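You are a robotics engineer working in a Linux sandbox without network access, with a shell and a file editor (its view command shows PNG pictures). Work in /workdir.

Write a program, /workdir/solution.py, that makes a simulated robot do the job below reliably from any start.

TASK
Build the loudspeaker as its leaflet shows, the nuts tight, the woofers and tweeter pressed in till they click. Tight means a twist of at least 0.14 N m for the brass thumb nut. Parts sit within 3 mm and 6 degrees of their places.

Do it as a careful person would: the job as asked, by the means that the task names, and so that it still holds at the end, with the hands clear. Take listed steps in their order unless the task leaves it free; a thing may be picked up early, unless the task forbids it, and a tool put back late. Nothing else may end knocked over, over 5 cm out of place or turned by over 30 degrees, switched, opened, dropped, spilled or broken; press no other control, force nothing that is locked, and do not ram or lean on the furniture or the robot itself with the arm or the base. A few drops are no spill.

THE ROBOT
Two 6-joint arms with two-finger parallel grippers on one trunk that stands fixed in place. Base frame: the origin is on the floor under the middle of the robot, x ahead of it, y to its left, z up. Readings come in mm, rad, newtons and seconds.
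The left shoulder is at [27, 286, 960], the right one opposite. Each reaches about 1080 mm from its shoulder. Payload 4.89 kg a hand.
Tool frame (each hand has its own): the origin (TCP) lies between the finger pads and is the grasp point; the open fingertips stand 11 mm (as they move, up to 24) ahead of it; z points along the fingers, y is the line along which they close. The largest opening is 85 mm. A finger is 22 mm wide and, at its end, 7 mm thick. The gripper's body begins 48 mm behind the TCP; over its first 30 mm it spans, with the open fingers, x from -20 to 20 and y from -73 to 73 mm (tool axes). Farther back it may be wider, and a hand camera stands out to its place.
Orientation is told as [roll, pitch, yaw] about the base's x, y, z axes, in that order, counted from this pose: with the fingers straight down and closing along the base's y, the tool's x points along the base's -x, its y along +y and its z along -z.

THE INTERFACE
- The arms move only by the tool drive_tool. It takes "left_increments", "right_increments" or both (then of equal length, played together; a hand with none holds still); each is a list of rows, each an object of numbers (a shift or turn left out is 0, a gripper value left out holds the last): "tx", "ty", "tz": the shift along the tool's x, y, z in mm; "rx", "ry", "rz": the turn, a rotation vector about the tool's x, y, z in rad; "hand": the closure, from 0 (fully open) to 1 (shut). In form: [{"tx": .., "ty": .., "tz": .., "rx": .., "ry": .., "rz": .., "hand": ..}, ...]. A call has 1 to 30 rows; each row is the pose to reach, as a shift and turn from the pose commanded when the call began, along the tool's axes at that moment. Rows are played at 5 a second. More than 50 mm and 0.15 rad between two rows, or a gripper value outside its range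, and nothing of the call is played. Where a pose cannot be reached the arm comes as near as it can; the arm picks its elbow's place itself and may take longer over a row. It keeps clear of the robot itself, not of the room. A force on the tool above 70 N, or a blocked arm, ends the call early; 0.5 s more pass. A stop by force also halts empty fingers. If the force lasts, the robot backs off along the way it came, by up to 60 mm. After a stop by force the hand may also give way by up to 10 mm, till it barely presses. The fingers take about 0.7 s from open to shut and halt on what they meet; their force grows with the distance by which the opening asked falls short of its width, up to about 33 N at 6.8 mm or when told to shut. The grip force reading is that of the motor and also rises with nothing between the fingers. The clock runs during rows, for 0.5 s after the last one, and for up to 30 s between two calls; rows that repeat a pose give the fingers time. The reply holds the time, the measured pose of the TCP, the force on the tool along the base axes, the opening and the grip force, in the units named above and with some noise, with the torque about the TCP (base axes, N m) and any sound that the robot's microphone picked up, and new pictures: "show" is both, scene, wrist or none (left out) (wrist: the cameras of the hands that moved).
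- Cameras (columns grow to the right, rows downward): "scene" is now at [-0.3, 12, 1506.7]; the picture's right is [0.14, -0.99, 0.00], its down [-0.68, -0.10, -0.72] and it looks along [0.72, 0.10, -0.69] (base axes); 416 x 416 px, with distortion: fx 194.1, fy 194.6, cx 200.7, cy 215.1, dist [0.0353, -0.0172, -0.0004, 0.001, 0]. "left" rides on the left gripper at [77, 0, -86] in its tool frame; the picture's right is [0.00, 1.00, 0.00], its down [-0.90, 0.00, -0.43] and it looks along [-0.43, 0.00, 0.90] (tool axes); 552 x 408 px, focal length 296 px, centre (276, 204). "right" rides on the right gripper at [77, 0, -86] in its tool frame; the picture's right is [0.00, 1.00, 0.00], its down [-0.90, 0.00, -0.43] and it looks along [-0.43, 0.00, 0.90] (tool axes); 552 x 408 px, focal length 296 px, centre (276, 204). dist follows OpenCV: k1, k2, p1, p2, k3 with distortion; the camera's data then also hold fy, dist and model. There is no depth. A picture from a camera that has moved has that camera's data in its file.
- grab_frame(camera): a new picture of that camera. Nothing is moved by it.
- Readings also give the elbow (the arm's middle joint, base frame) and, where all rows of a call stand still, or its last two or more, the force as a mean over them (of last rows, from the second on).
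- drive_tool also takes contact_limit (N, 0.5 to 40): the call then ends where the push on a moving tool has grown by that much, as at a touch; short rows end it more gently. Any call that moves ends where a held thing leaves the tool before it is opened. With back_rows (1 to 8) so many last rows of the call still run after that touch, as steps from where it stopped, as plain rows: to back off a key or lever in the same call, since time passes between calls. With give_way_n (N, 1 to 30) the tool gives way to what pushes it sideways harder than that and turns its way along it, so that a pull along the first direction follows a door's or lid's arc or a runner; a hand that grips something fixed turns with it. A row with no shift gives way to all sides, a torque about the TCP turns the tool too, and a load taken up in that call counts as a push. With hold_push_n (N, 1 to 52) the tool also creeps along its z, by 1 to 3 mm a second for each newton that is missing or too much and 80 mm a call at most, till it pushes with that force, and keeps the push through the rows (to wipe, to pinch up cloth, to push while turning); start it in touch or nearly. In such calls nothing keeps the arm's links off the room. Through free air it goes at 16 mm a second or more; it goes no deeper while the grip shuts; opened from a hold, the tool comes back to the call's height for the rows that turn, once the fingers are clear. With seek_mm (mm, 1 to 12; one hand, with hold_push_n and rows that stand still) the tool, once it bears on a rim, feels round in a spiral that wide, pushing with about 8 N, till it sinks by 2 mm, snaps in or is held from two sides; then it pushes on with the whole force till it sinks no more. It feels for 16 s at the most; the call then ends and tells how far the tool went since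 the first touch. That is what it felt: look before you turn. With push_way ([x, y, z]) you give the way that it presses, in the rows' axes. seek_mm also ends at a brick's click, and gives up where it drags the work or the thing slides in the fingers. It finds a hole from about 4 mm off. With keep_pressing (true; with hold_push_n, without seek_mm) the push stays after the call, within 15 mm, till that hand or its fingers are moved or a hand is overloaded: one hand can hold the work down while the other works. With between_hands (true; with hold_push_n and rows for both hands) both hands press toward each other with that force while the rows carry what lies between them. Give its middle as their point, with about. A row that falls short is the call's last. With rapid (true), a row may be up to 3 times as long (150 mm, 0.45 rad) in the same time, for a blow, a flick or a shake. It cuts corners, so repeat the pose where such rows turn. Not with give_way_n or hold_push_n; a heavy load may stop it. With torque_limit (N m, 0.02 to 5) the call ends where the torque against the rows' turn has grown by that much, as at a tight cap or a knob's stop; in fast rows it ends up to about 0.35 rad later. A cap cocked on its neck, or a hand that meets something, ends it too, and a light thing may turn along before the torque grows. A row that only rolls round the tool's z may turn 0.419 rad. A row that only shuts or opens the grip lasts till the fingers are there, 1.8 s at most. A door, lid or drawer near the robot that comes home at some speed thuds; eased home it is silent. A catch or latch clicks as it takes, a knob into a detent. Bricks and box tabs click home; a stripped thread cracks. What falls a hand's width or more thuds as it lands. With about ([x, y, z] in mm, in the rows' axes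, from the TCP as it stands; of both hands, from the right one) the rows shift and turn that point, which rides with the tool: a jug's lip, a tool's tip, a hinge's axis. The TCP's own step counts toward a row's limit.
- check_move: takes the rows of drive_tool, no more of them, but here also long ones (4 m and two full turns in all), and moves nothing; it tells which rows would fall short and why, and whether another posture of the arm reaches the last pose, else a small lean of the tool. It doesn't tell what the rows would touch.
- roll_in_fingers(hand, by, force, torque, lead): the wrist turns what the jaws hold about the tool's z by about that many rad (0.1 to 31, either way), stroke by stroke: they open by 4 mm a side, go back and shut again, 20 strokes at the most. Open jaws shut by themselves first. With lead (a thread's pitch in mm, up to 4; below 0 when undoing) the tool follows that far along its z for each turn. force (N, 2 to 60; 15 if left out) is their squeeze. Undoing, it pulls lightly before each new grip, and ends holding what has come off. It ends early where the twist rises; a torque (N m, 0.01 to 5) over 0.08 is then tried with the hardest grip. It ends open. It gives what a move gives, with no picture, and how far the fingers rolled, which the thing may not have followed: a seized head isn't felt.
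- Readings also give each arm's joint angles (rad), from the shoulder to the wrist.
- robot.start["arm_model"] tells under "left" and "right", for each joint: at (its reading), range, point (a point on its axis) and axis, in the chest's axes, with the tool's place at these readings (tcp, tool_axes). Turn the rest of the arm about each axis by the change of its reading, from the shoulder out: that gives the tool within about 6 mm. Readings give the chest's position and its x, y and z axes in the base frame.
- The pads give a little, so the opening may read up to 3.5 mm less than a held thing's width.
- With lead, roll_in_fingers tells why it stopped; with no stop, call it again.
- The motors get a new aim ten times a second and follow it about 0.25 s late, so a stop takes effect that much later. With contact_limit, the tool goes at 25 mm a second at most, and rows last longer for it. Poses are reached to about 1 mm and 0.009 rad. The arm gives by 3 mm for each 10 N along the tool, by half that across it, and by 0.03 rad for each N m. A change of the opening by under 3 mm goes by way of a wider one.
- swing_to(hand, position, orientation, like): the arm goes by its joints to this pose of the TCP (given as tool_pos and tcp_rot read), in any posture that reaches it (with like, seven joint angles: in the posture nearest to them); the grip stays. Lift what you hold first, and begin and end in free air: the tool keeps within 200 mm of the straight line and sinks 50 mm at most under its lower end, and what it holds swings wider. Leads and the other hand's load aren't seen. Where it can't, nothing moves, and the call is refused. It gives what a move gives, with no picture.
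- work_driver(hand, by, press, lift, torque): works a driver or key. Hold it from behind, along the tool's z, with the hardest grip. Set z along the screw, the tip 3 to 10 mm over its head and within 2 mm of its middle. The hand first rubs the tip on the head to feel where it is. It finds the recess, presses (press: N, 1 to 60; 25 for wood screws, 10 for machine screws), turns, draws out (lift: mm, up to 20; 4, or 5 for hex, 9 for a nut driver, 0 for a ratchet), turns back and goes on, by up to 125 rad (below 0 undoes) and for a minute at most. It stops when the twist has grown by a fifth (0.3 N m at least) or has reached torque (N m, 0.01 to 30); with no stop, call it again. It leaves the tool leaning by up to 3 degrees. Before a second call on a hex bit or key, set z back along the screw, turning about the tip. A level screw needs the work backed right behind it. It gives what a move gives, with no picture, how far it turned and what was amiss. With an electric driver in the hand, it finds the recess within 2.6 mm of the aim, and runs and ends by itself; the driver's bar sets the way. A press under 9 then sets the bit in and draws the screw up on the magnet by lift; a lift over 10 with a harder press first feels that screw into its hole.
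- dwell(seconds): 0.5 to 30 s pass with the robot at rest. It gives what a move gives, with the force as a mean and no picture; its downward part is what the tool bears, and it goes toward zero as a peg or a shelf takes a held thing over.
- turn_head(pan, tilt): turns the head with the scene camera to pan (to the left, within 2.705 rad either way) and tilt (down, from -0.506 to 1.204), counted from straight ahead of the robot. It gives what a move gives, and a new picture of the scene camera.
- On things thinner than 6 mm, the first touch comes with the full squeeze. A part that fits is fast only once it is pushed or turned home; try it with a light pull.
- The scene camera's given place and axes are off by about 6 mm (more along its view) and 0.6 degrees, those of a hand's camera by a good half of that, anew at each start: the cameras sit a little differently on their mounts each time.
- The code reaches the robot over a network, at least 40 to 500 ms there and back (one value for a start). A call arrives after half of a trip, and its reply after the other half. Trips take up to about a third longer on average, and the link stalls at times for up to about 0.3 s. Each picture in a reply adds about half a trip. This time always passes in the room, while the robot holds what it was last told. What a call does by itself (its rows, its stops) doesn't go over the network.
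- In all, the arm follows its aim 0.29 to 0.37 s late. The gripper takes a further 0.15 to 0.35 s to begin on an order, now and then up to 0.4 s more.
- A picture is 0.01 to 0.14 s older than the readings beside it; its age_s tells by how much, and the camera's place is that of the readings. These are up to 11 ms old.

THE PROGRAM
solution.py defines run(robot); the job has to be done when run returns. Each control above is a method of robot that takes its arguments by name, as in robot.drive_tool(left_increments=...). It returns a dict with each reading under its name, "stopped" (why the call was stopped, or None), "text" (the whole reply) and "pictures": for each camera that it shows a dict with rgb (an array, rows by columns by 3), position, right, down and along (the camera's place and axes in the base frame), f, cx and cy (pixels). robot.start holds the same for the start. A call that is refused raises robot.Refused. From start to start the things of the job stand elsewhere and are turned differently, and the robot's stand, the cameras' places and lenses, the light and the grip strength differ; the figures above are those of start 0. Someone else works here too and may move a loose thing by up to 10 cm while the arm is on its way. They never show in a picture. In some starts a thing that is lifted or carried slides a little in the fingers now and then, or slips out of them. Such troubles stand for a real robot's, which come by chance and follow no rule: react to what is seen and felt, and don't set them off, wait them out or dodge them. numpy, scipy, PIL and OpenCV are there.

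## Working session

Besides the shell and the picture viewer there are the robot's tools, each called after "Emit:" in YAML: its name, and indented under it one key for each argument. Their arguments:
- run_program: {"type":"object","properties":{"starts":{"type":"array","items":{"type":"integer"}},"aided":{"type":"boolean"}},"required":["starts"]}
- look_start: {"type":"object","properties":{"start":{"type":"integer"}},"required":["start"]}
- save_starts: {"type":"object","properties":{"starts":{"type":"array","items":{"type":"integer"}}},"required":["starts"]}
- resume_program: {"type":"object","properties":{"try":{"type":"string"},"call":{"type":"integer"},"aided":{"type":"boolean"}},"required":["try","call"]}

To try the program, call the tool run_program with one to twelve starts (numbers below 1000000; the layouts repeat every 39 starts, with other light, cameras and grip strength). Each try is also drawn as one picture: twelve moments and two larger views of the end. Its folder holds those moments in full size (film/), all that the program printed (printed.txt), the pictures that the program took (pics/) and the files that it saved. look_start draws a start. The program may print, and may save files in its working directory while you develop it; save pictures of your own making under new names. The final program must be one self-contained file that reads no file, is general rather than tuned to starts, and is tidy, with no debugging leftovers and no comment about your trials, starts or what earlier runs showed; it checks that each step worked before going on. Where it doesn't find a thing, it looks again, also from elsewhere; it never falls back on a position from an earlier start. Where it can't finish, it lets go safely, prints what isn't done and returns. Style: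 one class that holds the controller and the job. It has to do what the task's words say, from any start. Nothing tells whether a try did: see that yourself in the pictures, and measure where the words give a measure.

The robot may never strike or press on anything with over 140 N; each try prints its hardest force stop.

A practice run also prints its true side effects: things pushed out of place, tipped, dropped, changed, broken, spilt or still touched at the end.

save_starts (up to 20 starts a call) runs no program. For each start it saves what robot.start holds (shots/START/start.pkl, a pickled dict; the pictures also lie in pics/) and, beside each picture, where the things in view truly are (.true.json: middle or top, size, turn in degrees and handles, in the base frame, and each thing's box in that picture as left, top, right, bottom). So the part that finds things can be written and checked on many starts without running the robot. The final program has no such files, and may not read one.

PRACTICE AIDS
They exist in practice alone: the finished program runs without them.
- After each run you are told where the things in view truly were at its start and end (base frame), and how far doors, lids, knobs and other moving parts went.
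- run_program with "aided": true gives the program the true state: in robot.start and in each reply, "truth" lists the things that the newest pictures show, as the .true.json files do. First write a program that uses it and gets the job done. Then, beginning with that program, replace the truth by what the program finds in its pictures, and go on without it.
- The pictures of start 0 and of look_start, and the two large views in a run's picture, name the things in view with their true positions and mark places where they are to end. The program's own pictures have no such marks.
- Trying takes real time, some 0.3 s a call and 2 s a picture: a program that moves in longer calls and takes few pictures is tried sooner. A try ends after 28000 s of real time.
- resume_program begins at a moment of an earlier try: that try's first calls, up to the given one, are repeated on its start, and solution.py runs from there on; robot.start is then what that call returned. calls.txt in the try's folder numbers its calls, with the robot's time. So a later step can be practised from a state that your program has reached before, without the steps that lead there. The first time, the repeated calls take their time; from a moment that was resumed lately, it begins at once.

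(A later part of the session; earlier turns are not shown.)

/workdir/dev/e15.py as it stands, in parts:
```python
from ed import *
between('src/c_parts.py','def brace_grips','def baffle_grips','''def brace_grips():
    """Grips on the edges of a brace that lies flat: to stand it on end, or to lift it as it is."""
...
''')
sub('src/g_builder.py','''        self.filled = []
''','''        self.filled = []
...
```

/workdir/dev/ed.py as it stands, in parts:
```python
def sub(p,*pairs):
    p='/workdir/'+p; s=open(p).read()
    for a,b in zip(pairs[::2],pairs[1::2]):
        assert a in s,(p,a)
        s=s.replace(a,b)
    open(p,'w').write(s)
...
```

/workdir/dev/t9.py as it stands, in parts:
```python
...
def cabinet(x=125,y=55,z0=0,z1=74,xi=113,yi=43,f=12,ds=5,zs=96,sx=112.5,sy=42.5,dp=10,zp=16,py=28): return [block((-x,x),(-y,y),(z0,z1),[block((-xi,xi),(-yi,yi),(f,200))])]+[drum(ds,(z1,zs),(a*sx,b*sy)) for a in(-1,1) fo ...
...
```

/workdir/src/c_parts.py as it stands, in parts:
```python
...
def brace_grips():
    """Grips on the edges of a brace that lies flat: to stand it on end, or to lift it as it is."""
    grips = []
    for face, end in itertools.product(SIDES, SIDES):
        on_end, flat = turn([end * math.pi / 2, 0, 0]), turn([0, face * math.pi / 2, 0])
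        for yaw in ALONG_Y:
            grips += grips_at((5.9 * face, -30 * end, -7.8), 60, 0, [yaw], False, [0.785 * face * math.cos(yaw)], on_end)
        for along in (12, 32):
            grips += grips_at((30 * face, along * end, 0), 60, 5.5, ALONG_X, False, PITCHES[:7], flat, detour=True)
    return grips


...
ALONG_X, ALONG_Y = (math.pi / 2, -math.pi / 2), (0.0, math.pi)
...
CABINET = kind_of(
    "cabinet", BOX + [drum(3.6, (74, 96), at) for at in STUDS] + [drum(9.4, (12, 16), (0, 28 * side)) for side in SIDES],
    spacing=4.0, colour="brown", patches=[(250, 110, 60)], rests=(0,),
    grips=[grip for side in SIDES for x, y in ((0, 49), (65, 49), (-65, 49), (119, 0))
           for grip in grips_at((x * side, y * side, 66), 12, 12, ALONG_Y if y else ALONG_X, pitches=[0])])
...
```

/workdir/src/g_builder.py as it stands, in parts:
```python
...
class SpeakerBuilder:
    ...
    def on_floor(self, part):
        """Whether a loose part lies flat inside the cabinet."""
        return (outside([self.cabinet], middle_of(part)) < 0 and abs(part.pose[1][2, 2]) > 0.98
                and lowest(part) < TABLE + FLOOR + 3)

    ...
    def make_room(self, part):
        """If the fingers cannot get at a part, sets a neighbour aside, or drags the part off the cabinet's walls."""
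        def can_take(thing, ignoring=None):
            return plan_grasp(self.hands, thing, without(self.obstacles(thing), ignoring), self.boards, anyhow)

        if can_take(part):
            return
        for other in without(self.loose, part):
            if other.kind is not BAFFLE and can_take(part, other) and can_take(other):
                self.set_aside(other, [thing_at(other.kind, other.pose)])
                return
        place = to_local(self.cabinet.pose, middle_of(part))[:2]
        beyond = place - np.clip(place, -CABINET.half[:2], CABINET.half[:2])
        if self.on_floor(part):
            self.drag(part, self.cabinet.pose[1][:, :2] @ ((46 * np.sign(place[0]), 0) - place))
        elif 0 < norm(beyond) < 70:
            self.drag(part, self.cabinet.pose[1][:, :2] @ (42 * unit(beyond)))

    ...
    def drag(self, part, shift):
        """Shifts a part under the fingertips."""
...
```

```bash
cd /workdir/dev; python - <<'EOF'
from ed import *
sub('src/c_parts.py','60, 5.5, ALONG_X','60, 3.5, ALONG_X')
sub('src/g_builder.py','''        if self.on_floor(part):
            self.drag(part, self.cabinet''','''        if self.cabinet.kind is CABINET and not beyond.any():
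            self.drag(part, self.cabinet''')
EOF
OMP_NUM_THREADS=1 timeout 200 python t37.py 1 3 4 6 7; cd ..; dev/build.sh; awk 'length>120' solution.py | head -50 | cut -c1-60 | wc -l; python -m pyflakes solution.py 2>&1 | head; rm -rf src_036; cp -r src src_036
```

```text
1 111 brace [396. 196.   4.] normal [-0.    0.01  1.  ] low 0.5 2.1s None {'ground': 112, 'reach': 128}
3 106 brace [167. -45.  14.] normal [-0.24  0.13  0.96] low 2.2 7.6s None {'obst': 144, 'ground': 54, 'reach': 42}
4 110 brace [99. 90. 13.] normal [ 0.04 -0.33  0.94] low -0.0 4.2s None {'ground': 156, 'reach': 76, 'obst': 8}
6 108 brace [64.  2. 54.] normal [-0.01 -0.51  0.86] low 26.3 6.8s None {'obst': 120, 'reach': 80}
7 112 brace [51. -2. 54.] normal [0.   0.51 0.86] low 26.3 3.2s left w60 detourTrue T21 directFalse st1.6 {}
2020 solution.py
50
python3.13: No module named pyflakes
```

Emit:
run_program:
  starts: [128,129,130,131,132,133,134,135,136,137,138,139]

```text
start 128: the program ran to its end; ended at 1901 s after 500 calls; force stops 0; side effects: none; picture: runs/036_start128/film.png
truly, at the start (base frame, mm): speaker cabinet middle [904.0, 93.0, 788.0], turned -173.0 degrees; cabinet brace middle [745.0, 388.0, 778.0], turned 3.0 degrees; cabinet brace middle [752.0, 248.0, 778.0], turned 3.0 degrees; crossover board middle [988.0, -230.0, 760.0], turned 76.0 degrees; damping pad middle [803.0, 453.0, 758.0], turned -131.0 degrees; damping pad middle [802.0, 332.0, 758.0], turned -171.0 degrees; front baffle middle [949.0, 329.0, 764.0], turned -87.0 degrees; woofer middle [725.0, -44.0, 758.0], turned -19.0 degrees; woofer middle [767.0, -442.0, 758.0], turned 159.0 degrees; tweeter middle [930.0, -364.0, 761.0], turned -102.0 degrees; brass thumb nut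 middle [1024.0, -75.0, 746.0], turned 102.0 degrees; brass thumb nut middle [697.0, -449.0, 746.0], turned 72.0 degrees; brass thumb nut middle [763.0, -165.0, 754.0], turned -180.0 degrees; brass thumb nut middle [872.0, -303.0, 754.0], turned -130.0 degrees; speaker parts board middle [866.0, -273.0, 744.0], turned -90.0 degrees; speaker panel board middle [879.0, 325.0, 750.0], turned -87.0 degrees
truly, at the end (base frame, mm): speaker cabinet middle [767.0, 5.0, 788.0], turned -104.0 degrees; cabinet brace middle [757.0, -30.0, 782.0], turned -104.0 degrees; cabinet brace middle [776.0, 40.0, 782.0], turned 76.0 degrees; damping pad middle [750.0, -67.0, 762.0], turned -104.0 degrees; damping pad middle [785.0, 76.0, 762.0], turned -104.0 degrees; front baffle middle [766.0, 4.0, 819.0], turned -104.0 degrees; woofer middle [748.0, -65.0, 815.0], turned 27.0 degrees; woofer middle [784.0, 74.0, 815.0], turned -125.0 degrees; tweeter middle [766.0, 4.0, 820.0], turned -83.0 degrees; brass thumb nut middle [836.0, 103.0, 830.0], turned 87.0 degrees; brass thumb nut middle [754.0, 124.0, 830.0], turned 69.0 degrees; brass thumb nut middle [698.0, -94.0, 830.0], turned -161.0 degrees
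The loudspeaker is built.

start 129: the program ran to its end; ended at 954 s after 340 calls; force stops 0; side effects: none; picture: runs/036_start129/film.png
truly, at the start (base frame, mm): speaker cabinet middle [898.0, -25.0, 788.0], turned 102.0 degrees; cabinet brace middle [699.0, 371.0, 778.0], turned -3.0 degrees; cabinet brace middle [693.0, 231.0, 778.0], turned -3.0 degrees; crossover board middle [691.0, -47.0, 752.0], turned 124.0 degrees; damping pad middle [787.0, 388.0, 758.0], turned 57.0 degrees; damping pad middle [771.0, 213.0, 758.0], turned -115.0 degrees; front baffle middle [896.0, 291.0, 764.0], turned -93.0 degrees; woofer middle [724.0, 66.0, 758.0], turned 123.0 degrees; woofer middle [885.0, -262.0, 766.0], turned 116.0 degrees; tweeter middle [691.0, -422.0, 761.0], turned 142.0 degrees; brass thumb nut middle [670.0, -269.0, 754.0], turned -48.0 degrees; brass thumb nut middle [701.0, -181.0, 750.0], turned -147.0 degrees; brass thumb nut middle [833.0, -350.0, 754.0], turned -82.0 degrees; brass thumb nut middle [841.0, -533.0, 746.0], turned 17.0 degrees; speaker panel board middle [826.0, 294.0, 750.0], turned -93.0 degrees; speaker parts board middle [816.0, -323.0, 744.0], turned -90.0 degrees
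truly, at the end (base frame, mm): speaker cabinet middle [764.0, -25.0, 788.0], turned 102.0 degrees; cabinet brace middle [772.0, -60.0, 782.0], turned -78.0 degrees; front baffle middle [764.0, -25.0, 819.0], turned -78.0 degrees; woofer middle [672.0, -113.0, 758.0], turned 108.0 degrees; woofer middle [885.0, -262.0, 766.0], turned 116.0 degrees; tweeter middle [691.0, -422.0, 761.0], turned 142.0 degrees; brass thumb nut middle [670.0, -269.0, 754.0], turned -48.0 degrees; brass thumb nut middle [709.0, -80.0, 751.0], turned 79.0 degrees; brass thumb nut middle [833.0, -350.0, 754.0], turned -82.0 degrees; brass thumb nut middle [841.0, -533.0, 746.0], turned 17.0 degrees
Setback: the crossover board slipped out of the fingers.
Setback: the thumb nut slipped out of the fingers.
Setback: the fingertips do not get at the thumb nut.
Setback: the fingertips do not get at the thumb nut.
Setback: the fingertips do not get at the thumb nut.
Setback: the fingertips do not get at the thumb nut.
Setback: the fingertips do not get at the thumb nut.
Setback: the fingertips do not get at the thumb nut.
Setback: the fingertips do not get at the thumb nut.
Gave up: too many setbacks. Not fitted: 4 x thumb nut, 1 x tweeter, 2 x woofer.

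start 130: the program ran to its end; ended at 1715 s after 469 calls; force stops 0; side effects: none; picture: runs/036_start130/film.png
truly, at the start (base frame, mm): speaker cabinet middle [807.0, 78.0, 788.0], turned 81.0 degrees; cabinet brace middle [633.0, 435.0, 778.0], turned 0.0 degrees; cabinet brace middle [632.0, 295.0, 778.0], turned 0.0 degrees; crossover board middle [652.0, 46.0, 752.0], turned 126.0 degrees; damping pad middle [685.0, 218.0, 756.0], turned -176.0 degrees; damping pad middle [708.0, 525.0, 755.0], turned 151.0 degrees; front baffle middle [833.0, 364.0, 764.0], turned -90.0 degrees; woofer middle [766.0, -309.0, 766.0], turned -51.0 degrees; woofer middle [636.0, -418.0, 758.0], turned 139.0 degrees; tweeter middle [766.0, -411.0, 753.0], turned -80.0 degrees; brass thumb nut middle [658.0, -213.0, 754.0], turned -152.0 degrees; brass thumb nut middle [684.0, -305.0, 754.0], turned 122.0 degrees; brass thumb nut middle [865.0, -276.0, 754.0], turned -48.0 degrees; speaker panel board middle [763.0, 364.0, 750.0], turned -90.0 degrees; speaker parts board middle [766.0, -223.0, 744.0], turned -90.0 degrees
truly, at the end (base frame, mm): speaker cabinet middle [807.0, 77.0, 788.0], turned 81.0 degrees; cabinet brace middle [813.0, 113.0, 782.0], turned -99.0 degrees; damping pad middle [819.0, 151.0, 762.0], turned 80.0 degrees; front baffle middle [807.0, 76.0, 819.0], turned -99.0 degrees; woofer middle [795.0, 5.0, 815.0], turned 15.0 degrees; woofer middle [819.0, 147.0, 815.0], turned 115.0 degrees; tweeter middle [807.0, 76.0, 820.0], turned -74.0 degrees; brass thumb nut middle [867.0, 181.0, 830.0], turned -179.0 degrees; brass thumb nut middle [783.0, 195.0, 830.0], turned -100.0 degrees; brass thumb nut middle [747.0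, -27.0, 830.0], turned 86.0 degrees; brass thumb nut middle [831.0, -41.0, 830.0], turned -68.0 degrees
The loudspeaker is built.

start 131: the program ran to its end; ended at 1559 s after 464 calls; force stops 0; side effects: none; picture: runs/036_start131/film.png
truly, at the start (base frame, mm): speaker cabinet middle [828.0, -37.0, 788.0], turned -87.0 degrees; cabinet brace middle [701.0, 361.0, 778.0], turned -2.0 degrees; cabinet brace middle [695.0, 221.0, 778.0], turned -2.0 degrees; crossover board middle [866.0, -241.0, 760.0], turned -48.0 degrees; damping pad middle [706.0, 31.0, 750.0], turned -43.0 degrees; damping pad middle [757.0, 279.0, 758.0], turned 78.0 degrees; front baffle middle [898.0, 282.0, 764.0], turned -92.0 degrees; woofer middle [733.0, -468.0, 766.0], turned 117.0 degrees; woofer middle [636.0, -345.0, 762.0], turned 173.0 degrees; tweeter middle [948.0, -103.0, 753.0], turned 9.0 degrees; brass thumb nut middle [783.0, -228.0, 754.0], turned -94.0 degrees; brass thumb nut middle [655.0, -275.0, 754.0], turned 142.0 degrees; brass thumb nut middle [700.0, -321.0, 754.0], turned 85.0 degrees; brass thumb nut middle [921.0, -417.0, 754.0], turned 52.0 degrees; speaker parts board middle [810.0, -332.0, 744.0], turned -86.0 degrees; speaker panel board middle [828.0, 285.0, 750.0], turned -92.0 degrees
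truly, at the end (base frame, mm): speaker cabinet middle [754.0, -40.0, 788.0], turned -88.0 degrees; cabinet brace middle [755.0, -77.0, 782.0], turned -88.0 degrees; cabinet brace middle [753.0, -3.0, 782.0], turned -88.0 degrees; crossover board middle [754.0, -40.0, 768.0], turned -88.0 degrees; damping pad middle [757.0, -115.0, 762.0], turned -88.0 degrees; damping pad middle [752.0, 35.0, 762.0], turned 91.0 degrees; front baffle middle [754.0, -41.0, 819.0], turned -88.0 degrees; woofer middle [752.0, 31.0, 815.0], turned -148.0 degrees; woofer middle [757.0, -113.0, 815.0], turned -109.0 degrees; tweeter middle [754.0, -41.0, 820.0], turned 10.0 degrees; brass thumb nut middle [800.0, -151.0, 830.0], turned -122.0 degrees; brass thumb nut middle [715.0, -154.0, 830.0], turned 111.0 degrees
The loudspeaker is built.

start 132: the program ran to its end; ended at 1724 s after 499 calls; force stops 0; side effects: none; picture: runs/036_start132/film.png
truly, at the start (base frame, mm): speaker cabinet middle [834.0, 12.0, 788.0], turned -11.0 degrees; cabinet brace middle [673.0, 420.0, 778.0], turned 0.0 degrees; cabinet brace middle [674.0, 280.0, 778.0], turned 0.0 degrees; crossover board middle [943.0, -190.0, 760.0], turned 7.0 degrees; damping pad middle [764.0, 497.0, 756.0], turned 134.0 degrees; damping pad middle [690.0, 148.0, 750.0], turned -79.0 degrees; front baffle middle [873.0, 351.0, 764.0], turned -90.0 degrees; woofer middle [712.0, -198.0, 766.0], turned 86.0 degrees; woofer middle [813.0, -247.0, 766.0], turned -168.0 degrees; tweeter middle [834.0, -447.0, 753.0], turned -56.0 degrees; brass thumb nut middle [878.0, -265.0, 754.0], turned 168.0 degrees; brass thumb nut middle [958.0, -109.0, 754.0], turned 166.0 degrees; brass thumb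 nut middle [799.0, -323.0, 754.0], turned 174.0 degrees; brass thumb nut middle [829.0, -151.0, 754.0], turned 116.0 degrees; speaker panel board middle [803.0, 351.0, 750.0], turned -90.0 degrees; speaker parts board middle [828.0, -226.0, 744.0], turned -91.0 degrees
truly, at the end (base frame, mm): speaker cabinet middle [743.0, 56.0, 788.0], turned -54.0 degrees; cabinet brace middle [764.0, 26.0, 782.0], turned -54.0 degrees; cabinet brace middle [721.0, 86.0, 782.0], turned 126.0 degrees; crossover board middle [743.0, 57.0, 768.0], turned 125.0 degrees; damping pad middle [700.0, 117.0, 762.0], turned 126.0 degrees; damping pad middle [786.0, -5.0, 762.0], turned -54.0 degrees; front baffle middle [744.0, 56.0, 819.0], turned -54.0 degrees; woofer middle [785.0, -2.0, 815.0], turned 31.0 degrees; woofer middle [702.0, 115.0, 815.0], turned 152.0 degrees; tweeter middle [744.0, 56.0, 820.0], turned -52.0 degrees; brass thumb nut middle [774.0, -60.0, 830.0], turned 143.0 degrees; brass thumb nut middle [843.0, -10.0, 830.0], turned 92.0 degrees
The loudspeaker is built.

start 133: the program ran to its end; ended at 2079 s after 560 calls; force stops 0; side effects: spk tweeter is still touched; picture: runs/036_start133/film.png
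truly, at the start (base frame, mm): speaker cabinet middle [801.0, -27.0, 788.0], turned -91.0 degrees; cabinet brace middle [656.0, 358.0, 778.0], turned -3.0 degrees; cabinet brace middle [649.0, 218.0, 778.0], turned -3.0 degrees; damping pad middle [704.0, 330.0, 758.0], turned -169.0 degrees; damping pad middle [672.0, -27.0, 750.0], turned 98.0 degrees; front baffle middle [852.0, 278.0, 764.0], turned -93.0 degrees; woofer middle [714.0, -216.0, 766.0], turned 73.0 degrees; woofer middle [907.0, -342.0, 766.0], turned -164.0 degrees; tweeter middle [653.0, -488.0, 757.0], turned 114.0 degrees; brass thumb nut middle [706.0, 66.0, 746.0], turned -81.0 degrees; brass thumb nut middle [703.0, -134.0, 746.0], turned -131.0 degrees; brass thumb nut middle [809.0, -360.0, 754.0], turned 24.0 degrees; brass thumb nut middle [619.0, -313.0, 754.0], turned -24.0 degrees; speaker parts board middle [766.0, -323.0, 744.0], turned -90.0 degrees; speaker panel board middle [782.0, 281.0, 750.0], turned -93.0 degrees
truly, at the end (base frame, mm): speaker cabinet middle [801.0, -25.0, 788.0], turned -91.0 degrees; cabinet brace middle [801.0, -62.0, 782.0], turned -91.0 degrees; cabinet brace middle [802.0, 11.0, 782.0], turned -91.0 degrees; front baffle middle [802.0, -25.0, 819.0], turned -91.0 degrees; woofer middle [714.0, -216.0, 766.0], turned 73.0 degrees; woofer middle [907.0, -342.0, 766.0], turned -164.0 degrees; tweeter middle [173.0, -2.0, 68.0], turned -32.0 degrees; brass thumb nut middle [758.0, -137.0, 830.0], turned -159.0 degrees
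Setback: the crossover board slipped out of the fingers.
Setback: the tweeter slipped out of the fingers.
Setback: the tweeter is not where it was.
Setback: the tweeter does not go home.
Setback: the tweeter does not go home.
Setback: the tweeter is not where it was.
Setback: the tweeter is not where it was.
Setback: the tweeter is not where it was.
Setback: the tweeter does not go home.
Gave up: too many setbacks. Not fitted: 1 x tweeter, 2 x woofer.

start 134: the program ran to its end; ended at 1925 s after 650 calls; force stops 0; side effects: none; picture: runs/036_start134/film.png
truly, at the start (base frame, mm): speaker cabinet middle [827.0, 122.0, 788.0], turned -82.0 degrees; cabinet brace middle [658.0, 500.0, 778.0], turned 1.0 degrees; cabinet brace middle [661.0, 360.0, 778.0], turned 1.0 degrees; crossover board middle [928.0, -203.0, 760.0], turned -113.0 degrees; damping pad middle [750.0, 557.0, 758.0], turned -28.0 degrees; damping pad middle [717.0, 366.0, 758.0], turned 15.0 degrees; front baffle middle [860.0, 434.0, 764.0], turned -89.0 degrees; woofer middle [770.0, -337.0, 763.0], turned 100.0 degrees; woofer middle [807.0, -156.0, 766.0], turned 46.0 degrees; tweeter middle [948.0, 22.0, 753.0], turned 13.0 degrees; brass thumb nut middle [832.0, -307.0, 754.0], turned 97.0 degrees; brass thumb nut middle [667.0, 164.0, 746.0], turned 24.0 degrees; brass thumb nut middle [651.0, -169.0, 754.0], turned -46.0 degrees; brass thumb nut middle [677.0, -223.0, 754.0], turned 41.0 degrees; speaker parts board middle [791.0, -186.0, 744.0], turned -89.0 degrees; speaker panel board middle [790.0, 432.0, 750.0], turned -89.0 degrees
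truly, at the end (base frame, mm): speaker cabinet middle [736.0, 89.0, 788.0], turned -83.0 degrees; front baffle middle [737.0, 88.0, 819.0], turned -83.0 degrees; woofer middle [728.0, 159.0, 815.0], turned 121.0 degrees; woofer middle [746.0, 16.0, 815.0], turned 114.0 degrees; tweeter middle [737.0, 88.0, 820.0], turned 36.0 degrees; brass thumb nut middle [708.0, -28.0, 830.0], turned -69.0 degrees; brass thumb nut middle [792.0, -18.0, 830.0], turned 16.0 degrees
Setback: the woofer is not where it was.
Setback: the woofer is not where it was.
Setback: the woofer is not where it was.
The loudspeaker is built.

start 135: the program ran to its end; ended at 1625 s after 478 calls; force stops 0; side effects: none; picture: runs/036_start135/film.png
truly, at the start (base frame, mm): speaker cabinet middle [879.0, 69.0, 788.0], turned -96.0 degrees; cabinet brace middle [680.0, 471.0, 778.0], turned 3.0 degrees; cabinet brace middle [686.0, 331.0, 778.0], turned 3.0 degrees; crossover board middle [934.0, -207.0, 760.0], turned -24.0 degrees; damping pad middle [763.0, 436.0, 758.0], turned 125.0 degrees; damping pad middle [721.0, 111.0, 750.0], turned -143.0 degrees; front baffle middle [882.0, 410.0, 764.0], turned -87.0 degrees; woofer middle [853.0, -121.0, 766.0], turned 80.0 degrees; woofer middle [680.0, -13.0, 758.0], turned 174.0 degrees; tweeter middle [750.0, -55.0, 753.0], turned 7.0 degrees; brass thumb nut middle [918.0, -407.0, 746.0], turned -31.0 degrees; brass thumb nut middle [729.0, -271.0, 754.0], turned -9.0 degrees; brass thumb nut middle [692.0, -371.0, 751.0], turned 179.0 degrees; brass thumb nut middle [843.0, -257.0, 754.0], turned 43.0 degrees; speaker parts board middle [816.0, -223.0, 744.0], turned -90.0 degrees
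truly, at the end (base frame, mm): speaker cabinet middle [774.0, 56.0, 788.0], turned -79.0 degrees; cabinet brace middle [782.0, 21.0, 782.0], turned -79.0 degrees; cabinet brace middle [767.0, 92.0, 782.0], turned -78.0 degrees; crossover board middle [774.0, 57.0, 768.0], turned -79.0 degrees; damping pad middle [789.0, -17.0, 762.0], turned 101.0 degrees; damping pad middle [759.0, 130.0, 762.0], turned -78.0 degrees; front baffle middle [774.0, 57.0, 819.0], turned -78.0 degrees; woofer middle [789.0, -13.0, 815.0], turned 45.0 degrees; woofer middle [760.0, 128.0, 815.0], turned -129.0 degrees; tweeter middle [774.0, 57.0, 820.0], turned 3.0 degrees; brass thumb nut middle [755.0, -62.0, 830.0], turned -46.0 degrees; brass thumb nut middle [793.0, 175.0, 830.0], turned -84.0 degrees; brass thumb nut middle [838.0, -45.0, 830.0], turned 7.0 degrees
Setback: the woofer slipped out of the fingers.
The loudspeaker is built.

start 136: the program ran to its end; ended at 1678 s after 481 calls; force stops 0; side effects: none; picture: runs/036_start136/film.png
truly, at the start (base frame, mm): speaker cabinet middle [838.0, 84.0, 788.0], turned -92.0 degrees; cabinet brace middle [660.0, 466.0, 778.0], turned 2.0 degrees; cabinet brace middle [666.0, 326.0, 778.0], turned 2.0 degrees; crossover board middle [901.0, -314.0, 760.0], turned -142.0 degrees; damping pad middle [699.0, 168.0, 750.0], turned -149.0 degrees; damping pad middle [762.0, 383.0, 758.0], turned 20.0 degrees; front baffle middle [863.0, 404.0, 764.0], turned -88.0 degrees; woofer middle [872.0, -418.0, 758.0], turned 167.0 degrees; woofer middle [965.0, -183.0, 766.0], turned -8.0 degrees; tweeter middle [722.0, -34.0, 753.0], turned 147.0 degrees; brass thumb nut middle [664.0, 25.0, 746.0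], turned -59.0 degrees; brass thumb nut middle [729.0, -227.0, 754.0], turned 134.0 degrees; brass thumb nut middle [867.0, -181.0, 754.0], turned 112.0 degrees; speaker panel board middle [793.0, 401.0, 750.0], turned -88.0 degrees; speaker parts board middle [816.0, -223.0, 744.0], turned -90.0 degrees
truly, at the end (base frame, mm): speaker cabinet middle [747.0, 54.0, 788.0], turned -93.0 degrees; cabinet brace middle [748.0, 91.0, 782.0], turned -93.0 degrees; damping pad middle [750.0, 129.0, 762.0], turned 87.0 degrees; front baffle middle [746.0, 54.0, 819.0], turned -93.0 degrees; woofer middle [743.0, -18.0, 815.0], turned -105.0 degrees; woofer middle [750.0, 126.0, 815.0], turned -41.0 degrees; tweeter middle [746.0, 54.0, 820.0], turned 145.0 degrees; brass thumb nut middle [784.0, -60.0, 830.0], turned 120.0 degrees; brass thumb nut middle [794.0, 165.0, 830.0], turned -92.0 degrees; brass thumb nut middle [699.0, -56.0, 830.0], turned 98.0 degrees; brass thumb nut middle [709.0, 169.0, 830.0], turned 90.0 degrees
The loudspeaker is built.

start 137: the program ran to its end; ended at 1795 s after 559 calls; force stops 0; side effects: none; picture: runs/036_start137/film.png
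truly, at the start (base frame, mm): speaker cabinet middle [843.0, 18.0, 788.0], turned 70.0 degrees; cabinet brace middle [632.0, 394.0, 778.0], turned 2.0 degrees; cabinet brace middle [636.0, 254.0, 778.0], turned 2.0 degrees; crossover board middle [679.0, -46.0, 752.0], turned -15.0 degrees; damping pad middle [711.0, 354.0, 758.0], turned -112.0 degrees; damping pad middle [626.0, 107.0, 750.0], turned 174.0 degrees; front baffle middle [834.0, 330.0, 764.0], turned -88.0 degrees; woofer middle [737.0, -247.0, 766.0], turned 1.0 degrees; woofer middle [819.0, -175.0, 766.0], turned -161.0 degrees; tweeter middle [838.0, -348.0, 761.0], turned -13.0 degrees; brass thumb nut middle [611.0, 13.0, 746.0], turned 55.0 degrees; brass thumb nut middle [761.0, -438.0, 746.0], turned -13.0 degrees; brass thumb nut middle [663.0, -269.0, 754.0], turned -69.0 degrees; brass thumb nut middle [816.0, -415.0, 750.0], turned 120.0 degrees; speaker panel board middle [764.0, 328.0, 750.0], turned -88.0 degrees; speaker parts board middle [766.0, -273.0, 744.0], turned -90.0 degrees
truly, at the end (base frame, mm): speaker cabinet middle [783.0, 32.0, 788.0], turned 104.0 degrees; cabinet brace middle [775.0, 67.0, 782.0], turned -76.0 degrees; crossover board middle [784.0, 32.0, 768.0], turned -76.0 degrees; front baffle middle [783.0, 31.0, 819.0], turned -76.0 degrees; woofer middle [766.0, 101.0, 815.0], turned 92.0 degrees; woofer middle [801.0, -39.0, 815.0], turned -88.0 degrees; tweeter middle [783.0, 31.0, 820.0], turned -14.0 degrees; brass thumb nut middle [798.0, 151.0, 830.0], turned 23.0 degrees; brass thumb nut middle [715.0, 131.0, 830.0], turned -163.0 degrees
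Setback: the damping pad slipped out of the fingers.
Setback: the thumb nut slipped out of the fingers.
The loudspeaker is built.

start 138: the program ran to its end; ended at 2820 s after 832 calls; force stops 0; side effects: spk brace1 on the floor; picture: runs/036_start138/film.png
truly, at the start (base frame, mm): speaker cabinet middle [723.0, 41.0, 788.0], turned -41.0 degrees; cabinet brace middle [620.0, 410.0, 778.0], turned 2.0 degrees; cabinet brace middle [626.0, 271.0, 778.0], turned 2.0 degrees; crossover board middle [816.0, -290.0, 760.0], turned 46.0 degrees; damping pad middle [644.0, 505.0, 754.0], turned -179.0 degrees; damping pad middle [680.0, 283.0, 758.0], turned 116.0 degrees; front baffle middle [822.0, 349.0, 764.0], turned -88.0 degrees; woofer middle [692.0, -347.0, 766.0], turned -51.0 degrees; woofer middle [889.0, -481.0, 758.0], turned -38.0 degrees; tweeter middle [630.0, -188.0, 761.0], turned 95.0 degrees; brass thumb nut middle [679.0, -507.0, 746.0], turned 99.0 degrees; brass thumb nut middle [745.0, -213.0, 754.0], turned -104.0 degrees; brass thumb nut middle [793.0, -191.0, 754.0], turned -163.0 degrees; brass thumb nut middle [908.0, -222.0, 754.0], turned 141.0 degrees; speaker panel board middle [753.0, 346.0, 750.0], turned -88.0 degrees; speaker parts board middle [758.0, -273.0, 744.0], turned -91.0 degrees
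truly, at the end (base frame, mm): speaker cabinet middle [722.0, 40.0, 788.0], turned -41.0 degrees; cabinet brace middle [694.0, 64.0, 782.0], turned -40.0 degrees; cabinet brace middle [503.0, 302.0, 3.0], turned 6.0 degrees; crossover board middle [722.0, 40.0, 768.0], turned 140.0 degrees; damping pad middle [778.0, -7.0, 762.0], turned 139.0 degrees; damping pad middle [665.0, 89.0, 762.0], turned 139.0 degrees; front baffle middle [823.0, 349.0, 764.0], turned -88.0 degrees; woofer middle [692.0, -347.0, 766.0], turned -51.0 degrees; woofer middle [889.0, -481.0, 758.0], turned -38.0 degrees; tweeter middle [630.0, -188.0, 761.0], turned 95.0 degrees; brass thumb nut middle [679.0, -507.0, 746.0], turned 99.0 degrees; brass thumb nut middle [908.0, -222.0, 754.0], turned 141.0 degrees
Setback: the brace slipped out of the fingers.
Setback: the brace is not where it was.
Setback: the brace is not where it was.
Setback: no brace is to be seen.
Setback: no brace is to be seen.
Setback: no brace is to be seen.
Setback: no brace is to be seen.
Setback: no brace is to be seen.
Setback: the brace is not where it was.
Setback: no brace is to be seen.
Setback: no brace is to be seen.
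Gave up: too many setbacks. Not fitted: 1 x brace, 1 x baffle, 4 x thumb nut, 1 x tweeter, 2 x woofer.

start 139: the program ran to its end; ended at 1664 s after 496 calls; force stops 0; side effects: none; picture: runs/036_start139/film.png
truly, at the start (base frame, mm): speaker cabinet middle [847.0, 29.0, 788.0], turned -107.0 degrees; cabinet brace middle [753.0, 403.0, 778.0], turned 1.0 degrees; cabinet brace middle [757.0, 263.0, 778.0], turned 1.0 degrees; crossover board middle [902.0, -204.0, 760.0], turned 101.0 degrees; damping pad middle [819.0, 449.0, 758.0], turned -34.0 degrees; damping pad middle [835.0, 275.0, 758.0], turned -89.0 degrees; front baffle middle [955.0, 338.0, 764.0], turned -89.0 degrees; woofer middle [861.0, -475.0, 758.0], turned -127.0 degrees; woofer middle [784.0, -351.0, 766.0], turned 90.0 degrees; tweeter middle [758.0, -270.0, 761.0], turned 130.0 degrees; brass thumb nut middle [895.0, -330.0, 754.0], turned -21.0 degrees; brass thumb nut middle [1029.0, -215.0, 750.0], turned 57.0 degrees; brass thumb nut middle [934.0, -140.0, 754.0], turned -37.0 degrees; brass thumb nut middle [960.0, -293.0, 754.0], turned 48.0 degrees
truly, at the end (base frame, mm): speaker cabinet middle [727.0, 0.0, 788.0], turned -91.0 degrees; cabinet brace middle [727.0, -37.0, 782.0], turned -91.0 degrees; cabinet brace middle [728.0, 37.0, 782.0], turned 89.0 degrees; crossover board middle [727.0, 0.0, 768.0], turned 89.0 degrees; damping pad middle [726.0, -74.0, 762.0], turned -91.0 degrees; damping pad middle [727.0, 75.0, 762.0], turned -91.0 degrees; front baffle middle [726.0, 0.0, 819.0], turned -91.0 degrees; woofer middle [727.0, 72.0, 815.0], turned -37.0 degrees; woofer middle [725.0, -72.0, 815.0], turned 164.0 degrees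; tweeter middle [726.0, 0.0, 820.0], turned 130.0 degrees; brass thumb nut middle [682.0, -112.0, 830.0], turned 14.0 degrees
Setback: the crossover board slipped out of the fingers.
The loudspeaker is built.
```

```bash
cd /workdir; for r in 128 129 130 131 132 133 134 135 136 137 138 139; do tail -1 runs/036_start$r/log.txt; done; ls -la --time-style=full-iso runs/036_start1{28,38}/log.txt; grep -h -B1 "held thing left" runs/03[16]*/log.txt | grep -v " fit " | sed -E 's/ +/ /g; s/; the commanded pose is now the measured one//' | cut -c1-150; n=$(grep -n "tweeter slipped" runs/036_start133/log.txt | head -1 | cut -d: -f1); sed -n "$((n-8)),$((n+45))p" runs/036_start133/log.txt | grep -v -E " fit |track_cab" | sed -E 's/ +/ /g' | cut -c1-140
```

```text
END calls 500 t 1900.6 real 2581 cpu 247
END calls 340 t 954.1 real 1298 cpu 229
END calls 469 t 1714.8 real 2456 cpu 215
END calls 464 t 1558.6 real 2090 cpu 68
END calls 499 t 1723.7 real 2211 cpu 58
END calls 560 t 2079.0 real 2917 cpu 399
END calls 650 t 1924.5 real 2604 cpu 141
END calls 478 t 1625.3 real 2176 cpu 61
END calls 481 t 1678.4 real 2224 cpu 88
END calls 559 t 1795.3 real 2408 cpu 106
END calls 832 t 2820.3 real 6583 cpu 4335
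END calls 496 t 1664.0 real 2322 cpu 70
-rw-r--r-- 1 agent agent 18863 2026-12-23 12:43:14.742459608 +0000 runs/036_start128/log.txt
-rw-r--r-- 1 agent agent 13532 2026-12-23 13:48:48.713880611 +0000 runs/036_start138/log.txt
 #262 t568 insert (112.5, -42.5, 83)
 #263 STOP stopped in row 8 (left hand): the held thing left the tool [756.3, -62.7, 879.7] [-0.8, -1.3, 1.2] w 0.0
--
 #50 measure_load -> tweet[719.7 -34. 863.5] y-0.3 T0.3 m0.00 (0.2s)
 #51 STOP stopped in row 9 (right hand): the held thing left the tool ['thud'] [771.5, -146.9, 855.2] [-0.5, -0.3, 0.9] w 0.0
--
 #102 t266 insert (0, 0, 16)
 #103 STOP stopped in row 12 (right hand): the held thing left the tool [765.5, -68.8, 886.0] [-0.3, 0.2, -0.3] w 18.6
--
 #301 t745 set_down 
 #302 STOP stopped in row 7 (left hand): the held thing left the tool [697.5, -179.4, 886.9] [-1.6, -0.3, 0.4] w 10.6
--
 #49 measure_load -> cross[910.4 -48.7 862.3] y4.6 T0.0 m0.00 (0.2s)
 #50 STOP stopped in row 9 (right hand): the held thing left the tool ['thud'] [837.1, -239.1, 879.1] [-0.6, 0.3, -0.2] w 18.6
--
 #412 measure_load -> tweet[ 652.9 -488.9 869.7] y-88.2 T64.6 m0.00 (0.1s)
 #413 STOP stopped in row 21 (right hand): the held thing left the tool ['thud, thud'] [647.9, -33.8, 813.6] [0.1, 0.3, 0.4] w 31.4
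--
 #144 measure_load -> dampi[797.7 -36.9 864.2] y103.7 T17.4 m0.00 (0.1s)
 #146 STOP stopped in row 15 (left hand): the held thing left the tool [798.3, -24.5, 858.2] [0.1, -1.0, -0.1] w 41.2
--
 #158 t363 insert (36, 0, 12.0)
 #159 STOP stopped in row 9 (right hand): the held thing left the tool ['thud'] [654.5, 184.6, 907.1] [-0.4, 1.6, 0.1] w 0.1
--
 #67 t169 insert (0, 0, 16)
 #68 STOP stopped in row 8 (right hand): the held thing left the tool [857.6, -151.1, 885.9] [0.4, -0.5, -1.0] w 18.4
 #410 t1560 set_down 
 #412 measure_load -> tweet[ 652.9 -488.9 869.7] y-88.2 T64.6 m0.00 (0.1s)
 #413 STOP stopped in row 21 (right hand): the held thing left the tool; the commanded pose is now the measured one ['thud, thud'] [647.9, -
 #413 !! set_down: the tweeter slipped out of the fingers
 #413 !! fit_next: the tweeter slipped out of the fingers
#413 t1568 recover
#420 t1581 fit_next tweeter
 #420 t1581 pick tweet[801.1 -24.3 812.4] y23.1 T172.2 m0.57 
 #424 take_stock -> missing tweeter1 (6.1s)
 #424 !! inspect: the tweeter is not where it was
 #424 !! pick: the tweeter is not where it was
 #424 !! fit_next: the tweeter is not where it was
#424 t1620 recover
 #429 take_stock -> missing tweeter1 (5.5s)
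#429 t1636 fit_next tweeter
#429 SEARCH tweeter
 #436 t1665 press_home tweet[801.9 -24.7 820.1] y89.2 T0.0 m0.00
 #439 touch_top -> proud -7.6 (0.0s)
 #439 !! press_home: the tweeter does not go home
 #439 !! fit_next: the tweeter does not go home
#439 t1672 recover
 #446 take_stock -> missing tweeter1 (5.8s)
#446 t1687 fit_next tweeter
#446 SEARCH tweeter
 #453 t1716 press_home tweet[801.8 -24.7 820.1] y89.2 T0.0 m0.00
 #456 touch_top -> proud -6.1 (0.0s)
 #456 !! press_home: the tweeter does not go home
 #456 !! fit_next: the tweeter does not go home
#456 t1722 recover
#463 t1737 fit_next tweeter
 #463 t1737 pick tweet[803.5 -23.8 813.2] y-41.4 T164.8 m0.52 
 #467 take_stock -> missing tweeter1 (6.2s)
 #467 !! inspect: the tweeter is not where it was
 #467 !! pick: the tweeter is not where it was
 #467 !! fit_next: the tweeter is not where it was
#467 t1775 recover
 #472 take_stock -> missing tweeter1 (3.6s)
#472 t1791 fit_next tweeter
#472 SEARCH tweeter
 #478 take_stock -> missing tweeter1 (7.4s)
 #478 t1807 survey 0
```

```bash
cd /workdir; n=$(grep -n "nut slipped" runs/036_start129/log.txt | head -1 | cut -d: -f1); sed -n "$((n-6)),$((n+14))p" runs/036_start129/log.txt | grep -v -E " fit |track_cab" | sed -E 's/ +/ /g' | cut -c1-140; echo; n=$(grep -n "brace slipped" runs/036_start138/log.txt | head -1 | cut -d: -f1); sed -n "$((n-6)),$((n+6))p" runs/036_start138/log.txt | grep -v -E " fit |track_cab" | sed -E 's/ +/ /g' | cut -c1-140; echo; n=$(grep -n "woofer is not" runs/036_start134/log.txt | head -1 | cut -d: -f1); sed -n "$((n-4)),$((n+50))p" runs/036_start134/log.txt | grep -v -E " fit |track_cab|fit_next|recover" | sed -E 's/ +/ /g' | cut -c1-140; grep -h -A1 "mounts" runs/036_start1{33,38}/log.txt | grep table
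```

```text
#288 t706 fit_next thumb nut
 #288 t706 pick thumb[ 700.4 -181.3 749.5] y89.3 T54.7 m0.68 
 #293 inspect -> thumb[ 700.3 -180.9 749.3] y89.4 T51.8 m0.67 (1.2s)
 #301 pick -> False left w21.7 [ 697.6 -179.3 801.3] y-100 T11 (3.1s)
 #301 t745 set_down 
 #302 STOP stopped in row 7 (left hand): the held thing left the tool; the commanded pose is now the measured one [697.5, -179.4, 886.9] [-1
 #302 !! set_down: the thumb nut slipped out of the fingers
 #302 !! fit_next: the thumb nut slipped out of the fingers
#302 t748 recover
#308 t759 fit_next thumb nut
 #308 t759 drag thumb[710.2 -77.7 748. ] y38.1 T57.0 m0.51 [-41.06 -8.81 0. ]
 #308 !! drag: the fingertips do not get at the thumb nut
 #308 !! make_room: the fingertips do not get at the thumb nut
 #308 !! fit_next: the fingertips do not get at the thumb nut
#308 t759 recover
#313 t790 fit_next thumb nut
 #313 t790 drag thumb[710.2 -77.7 748. ] y38.1 T57.0 m0.51 [-41.1 -8.65 0. ]
 #313 !! drag: the fingertips do not get at the thumb nut
 #313 !! make_room: the fingertips do not get at the thumb nut

#144 t332 fit_next brace
 #144 t332 pick brace[625.4 270.5 777.9] y2.5 T0.0 m0.73 
 #149 inspect -> brace[625.5 270.2 777.9] y2.5 T0.0 m0.84 (0.5s)
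 #158 pick -> True right w6.0 [625.6 268.9 831.4] y92 T0 (0.8s)
 #158 t363 insert (36, 0, 12.0)
 #159 STOP stopped in row 9 (right hand): the held thing left the tool; the commanded pose is now the measured one ['thud'] [654.5, 184.6, 9
 #159 !! insert: the brace slipped out of the fingers
 #159 !! fit_next: the brace slipped out of the fingers
#159 t365 recover
#165 t377 fit_next brace
 #165 t377 pick brace[717. -4.6 816.3] y50.6 T59.2 m0.66 
 #169 take_stock -> missing brace1 (84.4s)

 #465 touch_top -> proud 0.5 (0.0s)
 #466 t1566 pick woofe[ 769.2 -337.4 763. ] y0.2 T16.2 m0.63 
 #471 take_stock -> missing woofer1 (2.5s)
 #471 !! inspect: the woofer is not where it was
 #471 !! pick: the woofer is not where it was
 #476 take_stock -> missing woofer1 (2.2s)
#476 SEARCH woofer
 #482 take_stock -> missing woofer1 (2.2s)
 #482 t1602 survey 0
 #504 take_stock -> missing woofer1 (5.1s)
 #504 t1638 survey 1
 #525 t1677 pick woofe[ 769. -337.5 762.9] y-0.2 T14.8 m0.70 
 #529 take_stock -> missing woofer1 (2.5s)
 #529 !! inspect: the woofer is not where it was
 #529 !! pick: the woofer is not where it was
 #534 take_stock -> missing woofer1 (1.6s)
#534 SEARCH woofer
 #540 take_stock -> missing woofer1 (2.4s)
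 #540 t1712 survey 0
 #563 t1750 pick woofe[ 769.1 -336.9 763. ] y-0.1 T16.7 m0.63 
 #569 take_stock -> missing woofer1 (1.6s)
 #569 !! inspect: the woofer is not where it was
 #569 !! pick: the woofer is not where it was
 #574 take_stock -> missing woofer1 (2.3s)
#574 SEARCH woofer
 #580 take_stock -> missing woofer1 (2.0s)
 #580 t1790 survey 0
 #601 take_stock -> missing woofer1 (4.7s)
 #601 t1826 survey 1
 #623 t1865 pick woofe[ 768.8 -338. 762.9] y-0.1 T14.4 m0.70 
 #627 inspect -> woofe[ 769.4 -337.1 762.6] y0.2 T16.1 m0.63 (0.9s)
 #635 pick -> True right w55.0 [ 767.1 -343.3 819.4] y-89 T16 (1.2s)
 #635 t1891 insert (72, 0, 57)
    table[814.9 -28.8 740. ] y-0.0 T0.0 m0.74
    table[814.8  20.4 740. ] y0.0 T0.0 m0.77
```

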